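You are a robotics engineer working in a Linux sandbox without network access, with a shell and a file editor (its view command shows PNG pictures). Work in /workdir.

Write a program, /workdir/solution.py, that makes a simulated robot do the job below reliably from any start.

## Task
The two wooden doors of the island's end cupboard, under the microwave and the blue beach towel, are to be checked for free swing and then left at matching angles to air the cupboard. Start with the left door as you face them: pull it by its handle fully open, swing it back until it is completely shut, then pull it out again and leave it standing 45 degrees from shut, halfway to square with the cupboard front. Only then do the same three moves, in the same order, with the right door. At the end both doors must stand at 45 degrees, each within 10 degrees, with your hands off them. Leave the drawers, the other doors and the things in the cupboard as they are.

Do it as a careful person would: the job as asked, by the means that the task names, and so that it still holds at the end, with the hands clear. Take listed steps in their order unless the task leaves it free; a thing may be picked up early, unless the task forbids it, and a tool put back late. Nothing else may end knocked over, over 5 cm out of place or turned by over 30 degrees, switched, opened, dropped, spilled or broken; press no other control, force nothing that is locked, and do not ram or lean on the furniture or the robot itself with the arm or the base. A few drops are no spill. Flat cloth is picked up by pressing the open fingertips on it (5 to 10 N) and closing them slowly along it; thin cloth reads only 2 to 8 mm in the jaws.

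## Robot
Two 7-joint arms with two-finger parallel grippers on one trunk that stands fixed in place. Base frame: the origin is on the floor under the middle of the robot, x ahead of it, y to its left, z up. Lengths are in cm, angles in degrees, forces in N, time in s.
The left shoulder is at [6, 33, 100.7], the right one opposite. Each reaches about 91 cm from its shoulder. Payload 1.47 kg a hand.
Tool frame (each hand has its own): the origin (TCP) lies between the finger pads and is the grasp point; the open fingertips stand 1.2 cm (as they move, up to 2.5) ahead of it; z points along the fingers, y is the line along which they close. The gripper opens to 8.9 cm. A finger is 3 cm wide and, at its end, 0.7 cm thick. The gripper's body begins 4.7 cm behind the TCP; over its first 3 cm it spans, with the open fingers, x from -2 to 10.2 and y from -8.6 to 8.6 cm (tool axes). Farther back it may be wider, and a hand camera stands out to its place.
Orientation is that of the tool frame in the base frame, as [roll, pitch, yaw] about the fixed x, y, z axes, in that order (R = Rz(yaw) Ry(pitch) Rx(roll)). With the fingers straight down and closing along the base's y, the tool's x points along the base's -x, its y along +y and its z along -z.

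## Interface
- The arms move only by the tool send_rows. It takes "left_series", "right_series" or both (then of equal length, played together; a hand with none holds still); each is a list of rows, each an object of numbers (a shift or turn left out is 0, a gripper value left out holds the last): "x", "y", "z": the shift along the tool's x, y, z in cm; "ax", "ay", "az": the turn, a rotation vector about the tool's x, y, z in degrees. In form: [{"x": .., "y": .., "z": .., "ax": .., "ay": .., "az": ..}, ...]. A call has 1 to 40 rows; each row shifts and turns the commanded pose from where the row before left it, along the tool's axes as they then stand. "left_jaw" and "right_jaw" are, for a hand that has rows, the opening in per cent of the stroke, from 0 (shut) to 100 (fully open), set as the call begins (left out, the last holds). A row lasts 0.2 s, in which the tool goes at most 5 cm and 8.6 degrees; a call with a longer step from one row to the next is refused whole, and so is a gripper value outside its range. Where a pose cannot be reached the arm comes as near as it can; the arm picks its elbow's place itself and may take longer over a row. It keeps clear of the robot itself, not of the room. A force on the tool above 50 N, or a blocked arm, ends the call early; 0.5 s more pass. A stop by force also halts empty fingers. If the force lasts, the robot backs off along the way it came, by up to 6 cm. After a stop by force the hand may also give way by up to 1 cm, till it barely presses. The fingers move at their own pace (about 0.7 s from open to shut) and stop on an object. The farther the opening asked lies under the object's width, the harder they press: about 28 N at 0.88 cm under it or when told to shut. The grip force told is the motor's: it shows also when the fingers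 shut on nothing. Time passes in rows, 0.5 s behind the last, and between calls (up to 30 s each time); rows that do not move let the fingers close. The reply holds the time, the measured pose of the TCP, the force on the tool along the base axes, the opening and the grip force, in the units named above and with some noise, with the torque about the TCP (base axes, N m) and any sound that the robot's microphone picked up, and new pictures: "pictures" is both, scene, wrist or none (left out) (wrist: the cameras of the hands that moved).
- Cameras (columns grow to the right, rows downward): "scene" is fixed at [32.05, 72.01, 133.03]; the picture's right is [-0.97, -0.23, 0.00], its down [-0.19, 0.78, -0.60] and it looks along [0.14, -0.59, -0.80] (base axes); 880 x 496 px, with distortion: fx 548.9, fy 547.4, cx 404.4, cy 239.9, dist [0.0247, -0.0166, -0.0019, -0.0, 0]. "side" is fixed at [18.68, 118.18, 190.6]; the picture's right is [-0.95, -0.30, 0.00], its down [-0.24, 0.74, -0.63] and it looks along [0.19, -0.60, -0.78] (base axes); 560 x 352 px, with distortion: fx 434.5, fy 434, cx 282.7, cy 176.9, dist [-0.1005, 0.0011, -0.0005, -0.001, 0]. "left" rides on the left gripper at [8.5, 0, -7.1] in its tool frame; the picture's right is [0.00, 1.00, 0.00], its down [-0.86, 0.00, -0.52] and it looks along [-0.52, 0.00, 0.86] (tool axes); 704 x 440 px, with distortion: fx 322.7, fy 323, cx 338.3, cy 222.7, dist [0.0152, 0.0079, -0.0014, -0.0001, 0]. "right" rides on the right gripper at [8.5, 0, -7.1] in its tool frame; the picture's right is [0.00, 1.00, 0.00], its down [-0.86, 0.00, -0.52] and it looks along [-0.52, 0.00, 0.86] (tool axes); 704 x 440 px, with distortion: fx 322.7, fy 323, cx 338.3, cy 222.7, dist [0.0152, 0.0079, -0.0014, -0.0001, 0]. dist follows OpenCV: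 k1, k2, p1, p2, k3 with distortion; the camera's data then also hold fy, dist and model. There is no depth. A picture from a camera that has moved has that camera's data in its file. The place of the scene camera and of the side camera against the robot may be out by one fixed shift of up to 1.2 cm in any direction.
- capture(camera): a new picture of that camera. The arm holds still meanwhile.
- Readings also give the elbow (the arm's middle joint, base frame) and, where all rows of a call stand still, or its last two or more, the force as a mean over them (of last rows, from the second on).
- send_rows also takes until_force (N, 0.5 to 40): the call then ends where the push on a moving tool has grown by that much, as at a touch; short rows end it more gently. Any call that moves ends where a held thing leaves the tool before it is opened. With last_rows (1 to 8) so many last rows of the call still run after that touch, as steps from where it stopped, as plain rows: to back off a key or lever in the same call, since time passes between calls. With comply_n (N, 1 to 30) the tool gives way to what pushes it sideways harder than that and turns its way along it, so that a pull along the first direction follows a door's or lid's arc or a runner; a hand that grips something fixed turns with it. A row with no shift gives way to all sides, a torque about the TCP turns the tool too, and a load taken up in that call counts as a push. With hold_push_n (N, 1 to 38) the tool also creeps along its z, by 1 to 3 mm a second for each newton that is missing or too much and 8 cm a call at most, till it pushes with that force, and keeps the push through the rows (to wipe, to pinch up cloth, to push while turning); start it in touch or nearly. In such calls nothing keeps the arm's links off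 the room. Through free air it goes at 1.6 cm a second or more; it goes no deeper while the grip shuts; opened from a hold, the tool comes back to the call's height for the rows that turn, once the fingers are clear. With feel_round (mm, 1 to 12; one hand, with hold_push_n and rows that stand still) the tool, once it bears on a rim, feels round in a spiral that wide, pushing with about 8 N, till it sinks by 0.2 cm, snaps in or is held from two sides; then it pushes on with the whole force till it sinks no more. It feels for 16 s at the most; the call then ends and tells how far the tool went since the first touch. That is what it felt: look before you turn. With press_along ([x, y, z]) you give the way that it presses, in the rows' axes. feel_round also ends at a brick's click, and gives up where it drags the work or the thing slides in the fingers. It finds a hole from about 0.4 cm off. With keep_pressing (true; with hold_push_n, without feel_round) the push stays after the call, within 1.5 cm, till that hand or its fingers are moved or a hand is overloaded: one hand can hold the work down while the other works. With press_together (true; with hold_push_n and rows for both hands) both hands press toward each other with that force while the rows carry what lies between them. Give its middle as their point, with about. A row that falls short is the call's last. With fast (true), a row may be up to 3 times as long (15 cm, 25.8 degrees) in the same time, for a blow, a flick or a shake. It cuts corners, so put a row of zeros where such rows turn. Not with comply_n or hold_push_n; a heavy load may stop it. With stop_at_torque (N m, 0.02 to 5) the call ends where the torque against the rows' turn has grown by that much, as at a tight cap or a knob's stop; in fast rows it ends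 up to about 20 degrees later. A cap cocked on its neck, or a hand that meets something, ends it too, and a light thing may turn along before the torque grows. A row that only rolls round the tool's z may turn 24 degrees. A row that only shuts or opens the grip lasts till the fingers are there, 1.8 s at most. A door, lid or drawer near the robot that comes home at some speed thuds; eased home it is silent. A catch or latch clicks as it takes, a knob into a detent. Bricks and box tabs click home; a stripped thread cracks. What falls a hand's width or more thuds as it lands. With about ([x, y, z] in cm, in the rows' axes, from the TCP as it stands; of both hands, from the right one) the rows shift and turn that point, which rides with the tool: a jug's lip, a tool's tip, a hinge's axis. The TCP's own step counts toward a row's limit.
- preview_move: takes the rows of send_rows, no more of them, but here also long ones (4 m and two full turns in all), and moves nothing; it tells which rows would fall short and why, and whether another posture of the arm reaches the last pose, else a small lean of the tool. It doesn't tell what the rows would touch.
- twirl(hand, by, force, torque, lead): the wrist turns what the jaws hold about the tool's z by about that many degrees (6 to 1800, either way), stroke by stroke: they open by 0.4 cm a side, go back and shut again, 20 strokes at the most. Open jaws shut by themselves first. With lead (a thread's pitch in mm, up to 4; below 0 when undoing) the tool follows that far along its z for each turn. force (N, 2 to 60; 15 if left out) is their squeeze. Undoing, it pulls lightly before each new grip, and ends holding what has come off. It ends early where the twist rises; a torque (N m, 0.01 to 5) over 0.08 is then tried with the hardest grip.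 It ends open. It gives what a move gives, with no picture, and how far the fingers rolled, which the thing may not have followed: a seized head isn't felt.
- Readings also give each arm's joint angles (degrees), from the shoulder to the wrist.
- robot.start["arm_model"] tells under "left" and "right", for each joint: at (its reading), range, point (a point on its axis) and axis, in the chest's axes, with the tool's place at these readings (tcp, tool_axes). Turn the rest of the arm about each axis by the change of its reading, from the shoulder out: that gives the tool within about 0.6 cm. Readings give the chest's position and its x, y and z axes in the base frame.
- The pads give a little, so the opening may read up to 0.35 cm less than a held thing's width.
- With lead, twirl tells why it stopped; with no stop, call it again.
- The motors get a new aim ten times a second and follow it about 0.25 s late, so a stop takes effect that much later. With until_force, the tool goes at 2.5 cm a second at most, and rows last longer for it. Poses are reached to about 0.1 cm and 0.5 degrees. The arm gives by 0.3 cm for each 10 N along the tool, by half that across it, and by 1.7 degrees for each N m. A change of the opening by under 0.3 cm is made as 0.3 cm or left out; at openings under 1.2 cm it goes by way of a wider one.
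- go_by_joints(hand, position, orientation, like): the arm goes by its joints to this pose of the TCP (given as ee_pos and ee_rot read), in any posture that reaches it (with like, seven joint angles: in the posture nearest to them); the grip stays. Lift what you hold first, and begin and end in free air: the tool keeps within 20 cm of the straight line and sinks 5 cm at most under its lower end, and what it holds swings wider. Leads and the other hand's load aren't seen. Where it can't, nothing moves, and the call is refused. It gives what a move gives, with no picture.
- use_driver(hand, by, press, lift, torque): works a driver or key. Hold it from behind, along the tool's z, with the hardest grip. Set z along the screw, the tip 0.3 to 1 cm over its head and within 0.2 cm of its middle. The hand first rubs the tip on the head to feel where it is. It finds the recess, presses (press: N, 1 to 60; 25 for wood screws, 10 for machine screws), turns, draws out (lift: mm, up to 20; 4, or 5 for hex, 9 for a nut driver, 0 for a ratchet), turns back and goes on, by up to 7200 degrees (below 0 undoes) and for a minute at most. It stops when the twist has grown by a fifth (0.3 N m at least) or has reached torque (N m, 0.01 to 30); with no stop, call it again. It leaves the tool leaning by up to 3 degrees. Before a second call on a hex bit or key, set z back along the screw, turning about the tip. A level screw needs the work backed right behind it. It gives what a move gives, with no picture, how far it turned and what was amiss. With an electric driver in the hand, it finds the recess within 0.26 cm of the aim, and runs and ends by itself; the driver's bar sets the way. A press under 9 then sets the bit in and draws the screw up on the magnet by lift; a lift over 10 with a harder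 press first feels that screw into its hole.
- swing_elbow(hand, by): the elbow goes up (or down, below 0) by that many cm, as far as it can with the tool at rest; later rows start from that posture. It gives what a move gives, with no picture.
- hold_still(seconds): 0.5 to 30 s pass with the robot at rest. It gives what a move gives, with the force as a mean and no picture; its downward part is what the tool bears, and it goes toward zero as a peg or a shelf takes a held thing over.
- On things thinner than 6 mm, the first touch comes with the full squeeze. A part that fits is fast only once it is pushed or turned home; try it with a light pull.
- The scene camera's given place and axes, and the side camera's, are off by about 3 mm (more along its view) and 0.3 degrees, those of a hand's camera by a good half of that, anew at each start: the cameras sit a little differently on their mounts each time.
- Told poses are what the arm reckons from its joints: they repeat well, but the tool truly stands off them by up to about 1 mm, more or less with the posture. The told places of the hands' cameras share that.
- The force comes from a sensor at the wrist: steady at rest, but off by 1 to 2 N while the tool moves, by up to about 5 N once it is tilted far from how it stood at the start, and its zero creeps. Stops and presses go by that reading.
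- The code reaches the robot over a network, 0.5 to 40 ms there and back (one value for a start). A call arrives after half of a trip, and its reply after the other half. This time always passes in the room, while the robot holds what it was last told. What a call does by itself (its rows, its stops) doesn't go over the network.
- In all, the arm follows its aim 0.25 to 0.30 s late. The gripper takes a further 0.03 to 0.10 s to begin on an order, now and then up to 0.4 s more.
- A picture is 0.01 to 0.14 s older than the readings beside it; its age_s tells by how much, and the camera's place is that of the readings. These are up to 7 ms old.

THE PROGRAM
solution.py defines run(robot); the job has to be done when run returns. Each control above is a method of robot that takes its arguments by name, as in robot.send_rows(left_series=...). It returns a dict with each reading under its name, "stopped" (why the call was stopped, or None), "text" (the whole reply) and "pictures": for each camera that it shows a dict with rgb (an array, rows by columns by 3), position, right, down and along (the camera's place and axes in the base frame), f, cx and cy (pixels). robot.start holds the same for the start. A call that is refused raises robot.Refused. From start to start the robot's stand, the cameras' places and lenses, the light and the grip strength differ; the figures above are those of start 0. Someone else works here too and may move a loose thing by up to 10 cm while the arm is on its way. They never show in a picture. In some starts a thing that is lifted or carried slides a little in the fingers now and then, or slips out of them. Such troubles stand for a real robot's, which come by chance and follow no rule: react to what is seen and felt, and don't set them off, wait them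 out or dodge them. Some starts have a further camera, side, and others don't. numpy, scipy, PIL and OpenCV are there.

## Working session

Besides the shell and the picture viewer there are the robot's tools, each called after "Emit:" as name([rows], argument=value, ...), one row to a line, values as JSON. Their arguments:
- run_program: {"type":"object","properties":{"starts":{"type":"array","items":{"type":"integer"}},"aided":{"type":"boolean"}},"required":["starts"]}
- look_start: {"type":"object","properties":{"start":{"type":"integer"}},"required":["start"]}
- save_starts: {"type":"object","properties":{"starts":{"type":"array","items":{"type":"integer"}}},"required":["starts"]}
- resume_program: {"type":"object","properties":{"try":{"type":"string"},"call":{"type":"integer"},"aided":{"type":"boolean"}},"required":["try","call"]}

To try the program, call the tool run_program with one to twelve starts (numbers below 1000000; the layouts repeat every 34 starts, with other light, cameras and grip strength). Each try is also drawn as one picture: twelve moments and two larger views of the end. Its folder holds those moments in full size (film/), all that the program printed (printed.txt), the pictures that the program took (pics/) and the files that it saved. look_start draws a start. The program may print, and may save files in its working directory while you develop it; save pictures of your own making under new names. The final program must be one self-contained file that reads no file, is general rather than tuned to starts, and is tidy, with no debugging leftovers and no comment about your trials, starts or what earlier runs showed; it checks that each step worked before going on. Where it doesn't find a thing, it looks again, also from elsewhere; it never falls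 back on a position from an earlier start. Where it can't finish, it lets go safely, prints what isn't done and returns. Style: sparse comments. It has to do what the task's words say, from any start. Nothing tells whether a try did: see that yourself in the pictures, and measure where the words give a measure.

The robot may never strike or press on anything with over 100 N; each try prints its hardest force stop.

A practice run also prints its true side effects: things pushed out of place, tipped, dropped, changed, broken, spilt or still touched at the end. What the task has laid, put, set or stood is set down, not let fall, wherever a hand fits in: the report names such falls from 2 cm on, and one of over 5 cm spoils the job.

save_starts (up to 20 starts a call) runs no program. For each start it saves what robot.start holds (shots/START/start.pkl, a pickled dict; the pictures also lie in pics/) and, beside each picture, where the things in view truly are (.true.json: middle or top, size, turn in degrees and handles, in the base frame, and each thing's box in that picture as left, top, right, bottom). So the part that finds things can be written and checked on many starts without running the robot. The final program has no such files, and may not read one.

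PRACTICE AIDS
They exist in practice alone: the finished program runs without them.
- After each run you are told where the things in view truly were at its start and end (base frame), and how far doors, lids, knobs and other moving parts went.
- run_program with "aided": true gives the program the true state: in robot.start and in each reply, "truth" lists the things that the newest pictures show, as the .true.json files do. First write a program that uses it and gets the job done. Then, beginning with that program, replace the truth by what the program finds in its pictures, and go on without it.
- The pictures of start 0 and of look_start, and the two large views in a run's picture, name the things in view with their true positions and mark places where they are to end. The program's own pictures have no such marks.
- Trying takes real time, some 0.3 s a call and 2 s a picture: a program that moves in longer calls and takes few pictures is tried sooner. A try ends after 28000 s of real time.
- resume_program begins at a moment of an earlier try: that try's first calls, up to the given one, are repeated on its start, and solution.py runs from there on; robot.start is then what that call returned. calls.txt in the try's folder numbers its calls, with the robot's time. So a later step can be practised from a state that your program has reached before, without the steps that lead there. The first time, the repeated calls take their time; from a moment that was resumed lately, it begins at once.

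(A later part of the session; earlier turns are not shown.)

View /workdir/runs/021_start345/film.png

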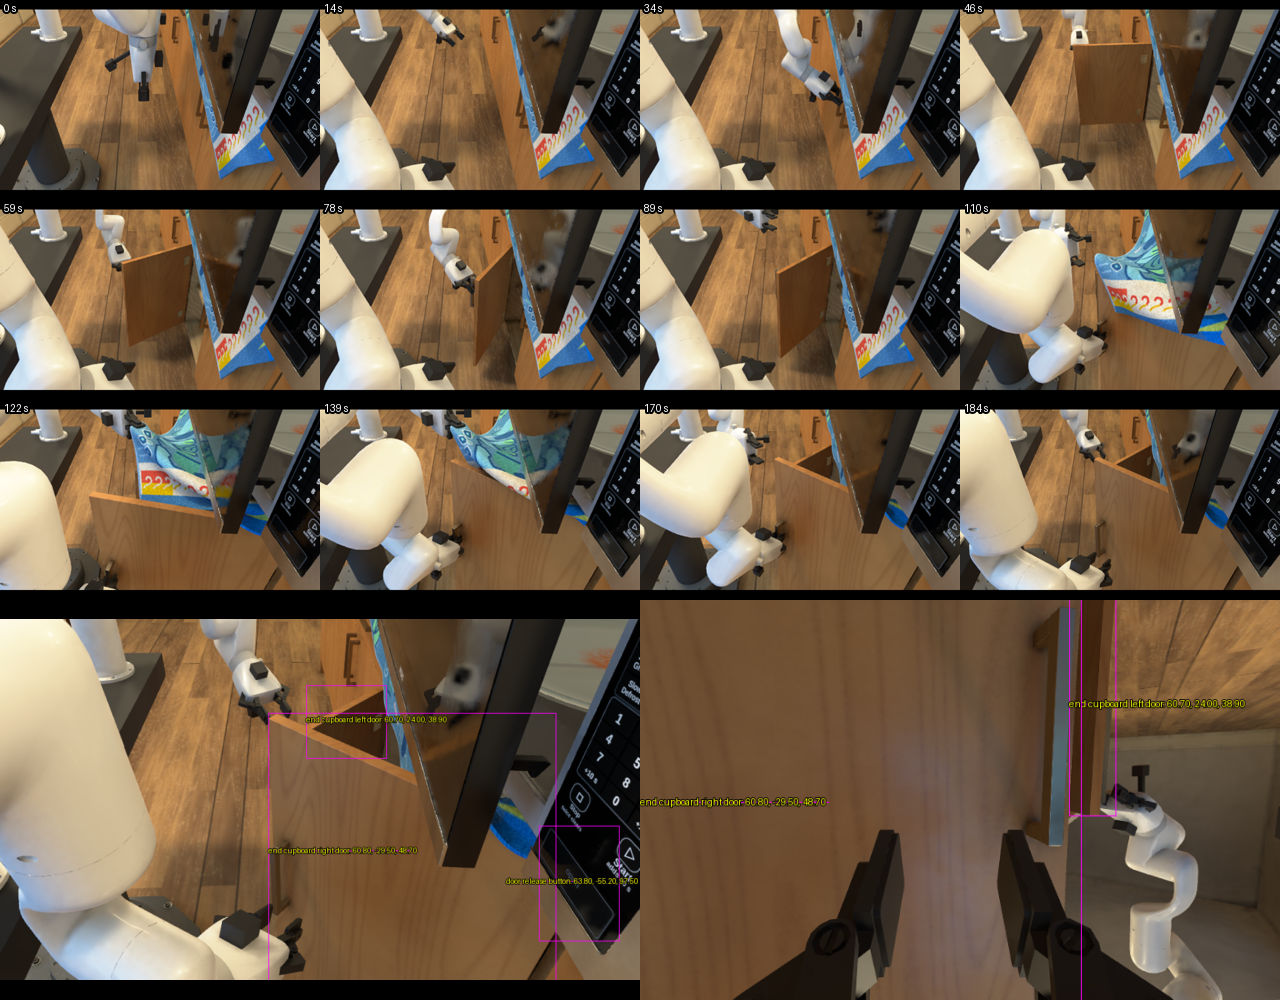

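```bash
cd /workdir && cat solution.py
```

```text
"""Swing each door of the end cupboard open and shut, left then right, and leave both at 45 degrees.

The towel hangs in front of the right door and would be shut in by it, so the left hand holds its
hem up meanwhile. Lengths are in cm, angles in degrees, forces in N.
"""
import contextlib

import cv2
import numpy as np
from scipy import ndimage
from scipy.spatial.transform import Rotation

UP = np.array([0.0, 0.0, 1.0])
AIRING_ANGLE = 45
HEM_ANGLE = 44  # here the right door still carries the hem, and offers it near the towel's corner
BAR = 1.2
SEAM_HEIGHTS = np.arange(43, 48.0)
PINCH = 0.9  # from the TCP to the bar's axis when a fingertip meets the door
HANDLE_JAW = 45
GIVE = np.array([0.015, 0.015, 0.03])  # cm per N along the tool's axes
SIGN = {'left': 1, 'right': -1}
POSTURE = [-47, 38, 13, 138, 108, 46, 5]  # elbow up, with room in the wrist for a whole swing

# Poses to look from, as for the left hand: x, y, z, heading, pitch.
READY = (46, 42, 68, -30, 35)
LOOKOUTS = [
    [('left', (46, 50, 65, -25, 37)), ('left', (51, 34, 64, -13, 37)), ('left', (55, 20, 65, -32, 35)),
     ('right', READY), ('right', (54, 22, 66, -30, 35))],
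    [('left', (48, 44, 62, -18, 35)), ('left', (50, 30, 62, -20, 35)), ('right', (48, 32, 63, -25, 35))],
    [('left', (45, 56, 64, -35, 40)), ('left', (53, 26, 62, -38, 30)), ('right', (55, 16, 63, -40, 30))],
]


class Unfinished(Exception):
    pass


class Slipped(Unfinished):
    pass


def tool(heading, pitch, roll=0):
    """Fingers along the heading and pitched down; unrolled, the camera is underneath."""
    return Rotation.from_euler('ZYZ', [heading, 90 + pitch, roll], degrees=True).as_matrix()


def steps(start, end, size):
    return np.linspace(start, end, int(np.ceil(abs(end - start) / size)) + 1)[1:]


# ---------------------------------------------------------------- seeing

def project(view, points):
    d = points - view['position']
    depth = np.maximum(d @ view['along'], 1e-3)
    x = np.clip(d @ view['right'] / depth, -2, 2)
    y = np.clip(d @ view['down'] / depth, -2, 2)
    k1, k2, p1, p2, k3 = view.get('dist', np.zeros(5))
    r2 = x * x + y * y
    k = np.clip(1 + r2 * (k1 + r2 * (k2 + r2 * k3)), 0.7, None)
    u = x * k + 2 * p1 * x * y + p2 * (r2 + 2 * x * x)
    v = y * k + 2 * p2 * x * y + p1 * (r2 + 2 * y * y)
    return view['cx'] + view['f'] * u, view['cy'] + view.get('fy', view['f']) * v


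def sample(view, image, points):
    """The image's values at points in the room; nan outside the picture."""
    u, v = project(view, points)
    return ndimage.map_coordinates(image, [v, u], order=1, cval=np.nan)


def grid(first, second, a, b):
    return (np.asarray(a)[:, None, None] * first + np.asarray(b)[:, None] * second).reshape(-1, 3)


def uprights(spots, heights):
    return spots[:, None] + heights[:, None] * UP


def log_colours(view):
    return np.log(cv2.GaussianBlur(view['rgb'].astype(np.float32), (0, 0), 0.8) + 8)


def dark_lines(view):
    grey = cv2.blur(log_colours(view).mean(2), (1, 5))
    return cv2.morphologyEx(grey, cv2.MORPH_BLACKHAT, np.ones((1, 11)))


def upright_edges(view):
    return np.linalg.norm(np.gradient(cv2.blur(log_colours(view), (1, 5)), axis=1), axis=2)


def agreement(readings, needed):
    """The geometric mean of the readings, or 0 where too few of them exist."""
    seen = np.isfinite(readings).sum(0)
    mean = np.nansum(np.log(np.array(readings) + 0.01), 0) / np.maximum(seen, 1)
    return np.where(seen >= needed, np.exp(mean), 0)


def find_seam(views, centre, depth, width, needed):
    """The foot of the dark upright line, within a patch of floor, that the views best agree on."""
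    def score(spots, images):
        readings = []
        for view, image in zip(views, images):
            dark = sample(view, image, uprights(spots, SEAM_HEIGHTS)).mean(1)
            ahead, aside, _ = (spots - view['position']).T
            readings.append(np.where(np.abs(aside) < 1.5 * ahead, dark, np.nan))
        return agreement(readings, needed)

    x, y, _ = np.eye(3)
    lines = [dark_lines(view) for view in views]
    spots = centre + grid(x, y, np.arange(-depth, depth, 0.25), np.arange(-width, width, 0.25))
    rough = spots[score(spots, [ndimage.maximum_filter(im, (1, 3)) for im in lines]).argmax()]
    spots = rough + grid(x, y, np.arange(-2, 2, 0.04), np.arange(-1, 1, 0.04))
    fine = score(spots, lines)
    return spots[fine.argmax()] if fine.max() > 0.17 else None


def bar_edges(view, edges, feet, out, heights):
    """How plainly the three visible edges of square upright bars show in a view."""
    left = np.cross(out, UP)
    near = np.sign(((view['position'] - feet) * left).sum(1))[:, None]
    return [sample(view, edges, uprights(feet + corner * BAR / 2, heights))
            for corner in (out + left, out - left, near * left - out)]


def find_bar(views, feet, outs, heights):
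    """The index of the place where the views show a bar, if one stands out."""
    readings = [r for view in views for r in bar_edges(view, upright_edges(view), feet, outs, heights)]
    score = np.median(agreement(readings, 9), axis=1)
    return score.argmax() if score.max() > max(0.1, 4.5 * np.median(score)) else None


def find_bars(views, middle, left, out):
    """Two upright bars mirrored about a seam: stand-off, distance from the seam, grip height."""
    edges = [upright_edges(view) for view in views]
    across = middle + np.arange(-0.8, 0.8, 0.04)[:, None] * left
    centres = []
    for view in views:
        dark = sample(view, dark_lines(view), uprights(across, SEAM_HEIGHTS)).mean(1)
        centres.append(across[np.nanargmax(dark)] if np.isfinite(dark).any() else middle)

    def score(sizes, heights, sides):
        readings = []
        for view, edge, centre in zip(views, edges, centres):
            for side in sides:
                readings += bar_edges(view, edge, centre + sizes @ [out, side * left, UP], out, heights)
        return agreement(readings, 6 * len(sides))

    sizes = grid(*np.eye(3)[:2], np.arange(1.5, 5, 0.1), np.arange(2, 8, 0.1))
    pair = ndimage.uniform_filter1d(score(sizes, np.arange(40, 80.0), (1, -1)), 11, axis=1).max(1)
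    best = sizes[[pair.argmax()]]
    heights = np.arange(35, 85, 0.2)
    runs, count = ndimage.label(ndimage.median_filter(score(best, heights, (1,))[0], 9) > pair.max() / 2)
    if count == 0 or pair.max() < 2 * np.median(pair):
        return None
    foot, head = heights[runs == np.bincount(runs)[1:].argmax() + 1][[0, -1]]
    return (*best[0, :2], foot + 0.62 * (head - foot)) if 10 < head - foot < 25 else None


def find_doors(views):
    """For each side the hinge and the grip point on the handle, and the front's outward normal."""
    middle = find_seam(views, np.array([78.0, 0, 0]), 18, 25, 3)
    outer = None if middle is None else find_seam(views, middle + [0, 43, 0], 8, 15, 2)
    if outer is None:
        return None
    width = np.linalg.norm(outer - middle)
    left = (outer - middle) / width
    out = np.cross(UP, left)
    bars = find_bars(views, middle, left, out)
    if bars is None:
        return None
    stand_off, spacing, height = bars
    return {side: (middle + sign * (width - 0.4) * left,
                   middle + stand_off * out + sign * spacing * left + height * UP, out)
            for side, sign in SIGN.items()}


def find_hem(views, corner, along):
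    """Where the towel's lower edge, blue over wood, crosses an upright plane near a door's corner."""
    spots = corner + grid(along, UP, np.arange(-3, 12, 0.1), np.arange(74, 91, 0.1))
    readings = []
    for view in views:
        colours = log_colours(view)
        blue = cv2.GaussianBlur(np.clip(colours[..., 2] - colours[..., 0] + 0.6, 0, 0.8) / 0.8, (0, 0), 4)
        readings.append(sample(view, blue, spots + UP / 2) - sample(view, blue, spots - UP / 2))
    score = agreement(np.clip(readings, 0, None), len(views))
    return spots[score.argmax()] if score.max() > 0.55 else None


# ---------------------------------------------------------------- moving

class Hand:
    """One arm. Rows are reckoned from the commanded pose, which is kept in self.aim."""

    def __init__(self, robot, side):
        self.robot, self.side = robot, side
        self.bias = 0
        self.read(robot.start)
        self.aim = self.pose

    def read(self, reply):
        def get(name):
            return np.array(reply[f'{self.side}_{name}'], float)

        self.pose = get('ee_pos'), Rotation.from_euler('xyz', get('ee_rot'), degrees=True).as_matrix()
        self.wrench = np.array([get('wrist_force'), get('wrist_torque')])
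        self.force, self.torque = self.wrench - self.bias
        self.gap = float(get('finger_gap'))
        self.text = reply['text']

    def path(self, way, step):
        poses = [self.aim]
        for position, axes in way:
            start, start_axes = poses[-1]
            turn = Rotation.from_matrix(start_axes.T @ axes).as_rotvec()
            count = int(max(np.linalg.norm(position - start) / step, np.degrees(np.linalg.norm(turn)) / 7)) + 1
            poses += [(start + (position - start) * f, start_axes @ Rotation.from_rotvec(turn * f).as_matrix())
                      for f in np.arange(1, count + 1) / count]
        return poses

    def move(self, way, step=3.5, **options):
        """Go through the poses; True if a force stopped the hand on the way."""
        poses = self.path(way, step)
        for first in range(0, len(poses) - 1, 40):
            part = poses[first:first + 41]
            rows = []
            for (p0, r0), (p1, r1) in zip(part, part[1:]):
                row = [*r0.T @ (p1 - p0), *Rotation.from_matrix(r0.T @ r1).as_rotvec(degrees=True)]
                rows.append(dict(zip(('x', 'y', 'z', 'ax', 'ay', 'az'), map(float, row))))
            reply = self.robot.send_rows(**{f'{self.side}_series': rows}, **options)
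            self.settle(reply, part[-1])
            if reply['stopped']:
                return True
        return False

    def settle(self, reply, aim):
        """Pull the record of the commanded pose toward the measured one, less what the arm gives."""
        self.read(reply)
        position, axes = self.pose
        slack = position - axes @ (GIVE * (self.force @ axes))
        turn = Rotation.from_matrix(axes @ aim[1].T).as_rotvec() - np.radians(1.7 * self.torque)
        trust = 1 if reply['stopped'] or np.linalg.norm(slack - aim[0]) > 1 else 0.3
        self.aim = aim[0] + trust * (slack - aim[0]), Rotation.from_rotvec(trust * turn).as_matrix() @ aim[1]

    def travel(self, *way, within=2):
        """Go through free air."""
        if self.move(way) or np.linalg.norm(self.pose[0] - way[-1][0]) > within:
            raise Unfinished(f'the {self.side} hand could not get to {np.round(way[-1][0])}')
        self.bias = self.wrench

    def look_from(self, pose):
        self.travel(pose, within=15)
        return self.robot.capture(camera=self.side)['pictures'][self.side]

    def jaw(self, opening):
        self.read(self.robot.send_rows(**{f'{self.side}_series': [{}], f'{self.side}_jaw': opening}))

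    def back_off(self, distance):
        position, axes = self.aim
        self.move([(position - distance * axes[:, 2], axes)], step=2)

    def mirrored(self, x, y, z, heading, pitch):
        sign = SIGN[self.side]
        return np.array([x, sign * y, z], float), tool(sign * heading, pitch)

    def draw_in(self):
        """Come back to where the wrist can turn over without sweeping the furniture."""
        (x, y, z), axes = self.aim
        self.travel((np.array([min(x, 42), y, z]), axes), (np.array([40, SIGN[self.side] * 42, 74]), axes),
                    within=10)

    def turn_over(self):
        position, axes = self.mirrored(*READY)
        reply = self.robot.go_by_joints(
            hand=self.side, position=position.tolist(), like=POSTURE,
            orientation=Rotation.from_matrix(axes).as_euler('xyz', degrees=True).tolist())
        self.settle(reply, (position, axes))
        self.travel((position, axes))


class Door:
    """A door, and the hand that works it by its handle."""

    def __init__(self, hand):
        self.hand, self.name, self.sign = hand, f'the {hand.side} door', SIGN[hand.side]
        self.angle, self.pinch, self.load = 0.0, PINCH, 0.0
        self.held = False

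    def place(self, hinge, grip, out):
        self.hinge, self.out, self.height = hinge, out, grip[2]
        self.radius = np.linalg.norm((grip - hinge)[:2])
        self.spoke = (grip - hinge) * [1, 1, 0] / self.radius
        self.facing = np.degrees(np.arctan2(-out[1], -out[0]))

    def turned(self, vector, angle):
        return Rotation.from_rotvec(np.multiply.outer(-self.sign * angle, UP), degrees=True).apply(vector)

    def grip_pose(self, angle, back, inward=0):
        # The hand leans about the bar as the door opens, which keeps the wrist within its range.
        lean = np.interp(angle, [0, 40, 100], [30, 15, -10])
        axes = tool(self.facing - self.sign * (angle + lean), 25)
        bar = self.hinge + (self.radius - inward) * self.turned(self.spoke, angle) + self.height * UP
        return bar - back * axes[:, 2], axes

    def angle_of(self, pose):
        spoke = pose[0] + self.pinch * pose[1][:, 2] - self.hinge
        angle = np.arctan2(np.cross(self.spoke, spoke)[2], self.spoke @ spoke)
        return -self.sign * np.degrees(angle)

    def sight(self):
        """Look where the handle stands on its arc; True if it was seen."""
        angles, radii = (a.ravel() for a in np.meshgrid(self.angle + np.arange(-20, 20, 0.1),
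                                                        self.radius + np.arange(-2, 2, 0.1)))
        feet = self.hinge + radii[:, None] * self.turned(self.spoke, angles)
        for back, places in ((12, (0, 4, 8)), (16, (6, 2, -2))):
            views = [self.hand.look_from(self.grip_pose(self.angle, back, inward)) for inward in places]
            best = find_bar(views, feet, self.turned(self.out, angles), self.height + np.arange(-6, 1.0))
            if best is not None:
                self.angle, self.radius = angles[best], radii[best]
                return True
        return False

    def take(self):
        if self.held:
            return
        hand = self.hand
        hand.jaw(HANDLE_JAW)
        hand.travel(self.grip_pose(self.angle, 12), self.grip_pose(self.angle, 4.5))
        bar, axes = self.grip_pose(self.angle, 0)
        self.held = True
        hand.move([(bar, axes)], step=0.25, until_force=4)
        self.pinch = (bar - hand.aim[0]) @ axes[:, 2]
        hand.jaw(0)
        self.check_grip()

    def check_grip(self):
        if self.pinch > PINCH + 1.2 or not 0.7 * BAR < self.hand.gap < 1.8 * BAR:
            self.angle = max(self.angle, self.angle_of(self.hand.pose))
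            self.let_go()
            failure = Slipped if self.sight() else Unfinished
            raise failure(f'the handle of {self.name} is not in the fingers')

    def let_go(self):
        if self.held:
            self.held = False
            self.hand.jaw(HANDLE_JAW)
            self.hand.back_off(10)

    def follow(self, target, size, **options):
        """Carry the handle along its arc, then ease off whatever strains the hinge."""
        hand = self.hand
        way = [self.grip_pose(a, self.pinch) for a in steps(self.angle_of(hand.aim), target, size)]
        stopped = hand.move(way, **options)
        self.check_grip()
        self.angle = self.angle_of(hand.pose)
        spoke = self.turned(self.spoke, self.angle)
        self.radius += 0.02 * hand.force @ spoke
        self.height += 0.012 * hand.force[2]
        self.load = abs(np.cross(spoke, hand.force)[2])
        return stopped

    def swing(self, target):
        self.take()
        if self.angle < 2:
            self.follow(4, 0.7)
        for angle in steps(self.angle, target, 15):
            if self.follow(angle, 3) or abs(self.angle - angle) > 4:
                raise Unfinished(f'{self.name} sticks at {self.angle:.0f} degrees')

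    def open_fully(self):
        self.swing(88)
        firmly = float(min(self.load + 10, 40))
        self.follow(106, 0.46, until_force=8)
        for _ in range(4):
            before = self.angle
            if self.follow(before + 12, 0.35, until_force=firmly) and self.angle < before + 1:
                return
        raise Unfinished(f'{self.name} comes to no stop')

    def shut(self):
        """Ease the door home, and press harder only if its catch has not taken."""
        self.swing(7)
        clicked = False
        for target, force in ((-3, 12), (-0.7, 38), (-3, 15), (-4, 35)):
            stopped = self.follow(target, 0.3, until_force=force)
            clicked = clicked or 'click' in self.hand.text
            if (clicked and self.angle < (1.2 if stopped else 0)) or (stopped and self.angle < 0.2):
                return
        raise Unfinished(f'{self.name} does not shut')

    def leave_ajar(self):
        for _ in range(3):
            if abs(self.angle - AIRING_ANGLE) > 4:
                self.swing(AIRING_ANGLE)
            self.let_go()
            if not self.sight():
                print(f'The angle of {self.name} is known only from where the hand left it.')
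            if abs(self.angle - AIRING_ANGLE) <= 4:
                return
        raise Unfinished(f'{self.name} does not stay at {AIRING_ANGLE} degrees')


class Towel:
    """The flap that hangs before the right door, and the hand that holds it up."""

    def __init__(self, hand, door):
        self.hand, self.door = hand, door
        self.hold = None
        self.held = False

    def spot(self, out, left, height):
        """A point reckoned from the foot of the seam between the doors."""
        door = self.door
        return door.hinge + out * door.out + (door.radius + 3.5 + left) * np.cross(door.out, UP) + height * UP

    def axes(self, pitch, roll=90, turn=0):
        return tool(self.door.facing - 50 + turn, pitch, roll)

    def stand_by(self):
        position, axes = self.hand.aim
        self.hand.travel((position * [1, 1, 0] + 82 * UP, axes), (self.spot(31, 24, 85), self.axes(5)))

    def stand_down(self, door):
        """Go back to above the handle of the hand's own door."""
        position, axes = door.grip_pose(door.angle, 12)
        self.hand.travel((self.spot(31, 24, 85), self.axes(5)), (position * [1, 1, 0] + 82 * UP, axes))

    def find(self, shift=0):
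        """The point of the hem that stands out beside the open door's top corner."""
        door = self.door
        out = door.turned(door.out, door.angle)
        along = np.cross(out, UP)
        corner = door.hinge + door.turned(self.spot(-5, 0, 0) - door.hinge, door.angle)
        position = corner + (16 + shift) * along - (2 + shift) * out
        views = [self.hand.look_from((position + height * UP, self.axes(pitch, turn=-5)))
                 for height, pitch in ((92, 8), (81, 0))]
        return find_hem(views, corner, along)

    def gripped(self):
        self.hand.jaw(0)
        return self.hand.gap > 0.1

    def pick_up(self, hem):
        hand, axes = self.hand, self.axes(0, roll=100)
        ahead = axes[:, 2]
        hand.jaw(100)
        hand.travel((hem - 7 * ahead, axes))
        hand.move([(hem + 1.2 * ahead, axes)], step=1.5)
        self.hold = hem - 0.5 * ahead + 1.5 * self.door.out + 9.5 * UP
        self.held = self.gripped()
        if self.held:
            hand.move([(self.hold, self.axes(0, turn=-8))], step=2)
            self.held = self.gripped()
        if not self.held:
            hand.jaw(100)
            hand.back_off(8)
        return self.held

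    def lift(self):
        self.stand_by()
        self.door.swing(HEM_ANGLE)
        self.hand.jaw(100)
        for shift in (0, 3, -2):
            hem = self.find(shift)
            if hem is not None and self.pick_up(hem):
                return
        raise Unfinished('the towel could not be lifted')

    def check_grip(self):
        self.held = self.gripped()
        if not self.held:
            raise Unfinished('the towel slipped out of the fingers and would be shut in')

    def lower(self):
        """Draw the flap off the door's top and let it hang before the cupboard."""
        if not self.held:
            return
        out = self.door.out
        self.hand.move([(self.hold - inward * out + left * np.cross(out, UP) - down * UP, self.axes(pitch))
                        for inward, left, down, pitch in ((4, 2, 3.5, 5), (10, 4, 10, 15), (15, 3, 15, 20))], step=2)
        self.held = False
        self.hand.jaw(60)
        self.hand.move([(self.spot(30, 16, 86), self.axes(10))], step=2)

    def put_back(self):
        for _ in range(3):
            self.lower()
            hem = self.find()
            if hem is None:
                return
            self.pick_up(hem)
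        raise Unfinished('the towel stays on the door')


# ---------------------------------------------------------------- the job

def survey(*doors):
    hands = {door.hand.side: door.hand for door in doors}
    for hand in hands.values():
        hand.draw_in()
    for hand in hands.values():
        hand.turn_over()
    views = []
    for lookouts in LOOKOUTS:
        views += [hands[side].look_from(hands[side].mirrored(*place)) for side, place in lookouts]
        found = find_doors(views)
        if found:
            for door in doors:
                door.place(*found[door.hand.side])
            hands['right'].travel(hands['right'].mirrored(*READY))
            return
    raise Unfinished('the doors and their handles are not to be seen')


def persist(step):
    for _ in range(5):
        try:
            return step()
        except Slipped as trouble:
            print(f'Trying again: {trouble}.')
    return step()


def run(robot):
    left, right = Door(Hand(robot, 'left')), Door(Hand(robot, 'right'))
    towel = Towel(left.hand, right)
    todo = [
        ('find the doors', lambda: survey(left, right)),
        ('open the left door fully', left.open_fully),
        ('shut the left door', left.shut),
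        ('leave the left door ajar', left.leave_ajar),
        ('lift the towel', towel.lift),
        ('open the right door fully', right.open_fully),
        ('check that the towel is still up', towel.check_grip),
        ('shut the right door', right.shut),
        ('pull the right door out again', lambda: right.swing(AIRING_ANGLE)),
        ('let the towel down', towel.put_back),
        ('leave the right door ajar', right.leave_ajar),
        ('bring the left hand back', lambda: towel.stand_down(left)),
        ('check the left door again', left.leave_ajar),
    ]
    try:
        while todo:
            persist(todo[0][1])
            del todo[0]
        print(f'Done: the left door stands at {left.angle:.0f} degrees, the right one at {right.angle:.0f}.')
    except (Unfinished, robot.Refused) as trouble:
        print(f'Stopped: {trouble}. Not done: {", ".join(name for name, _ in todo)}.')
        for release in (towel.lower, left.let_go, right.let_go):
            with contextlib.suppress(robot.Refused):
                release()
```

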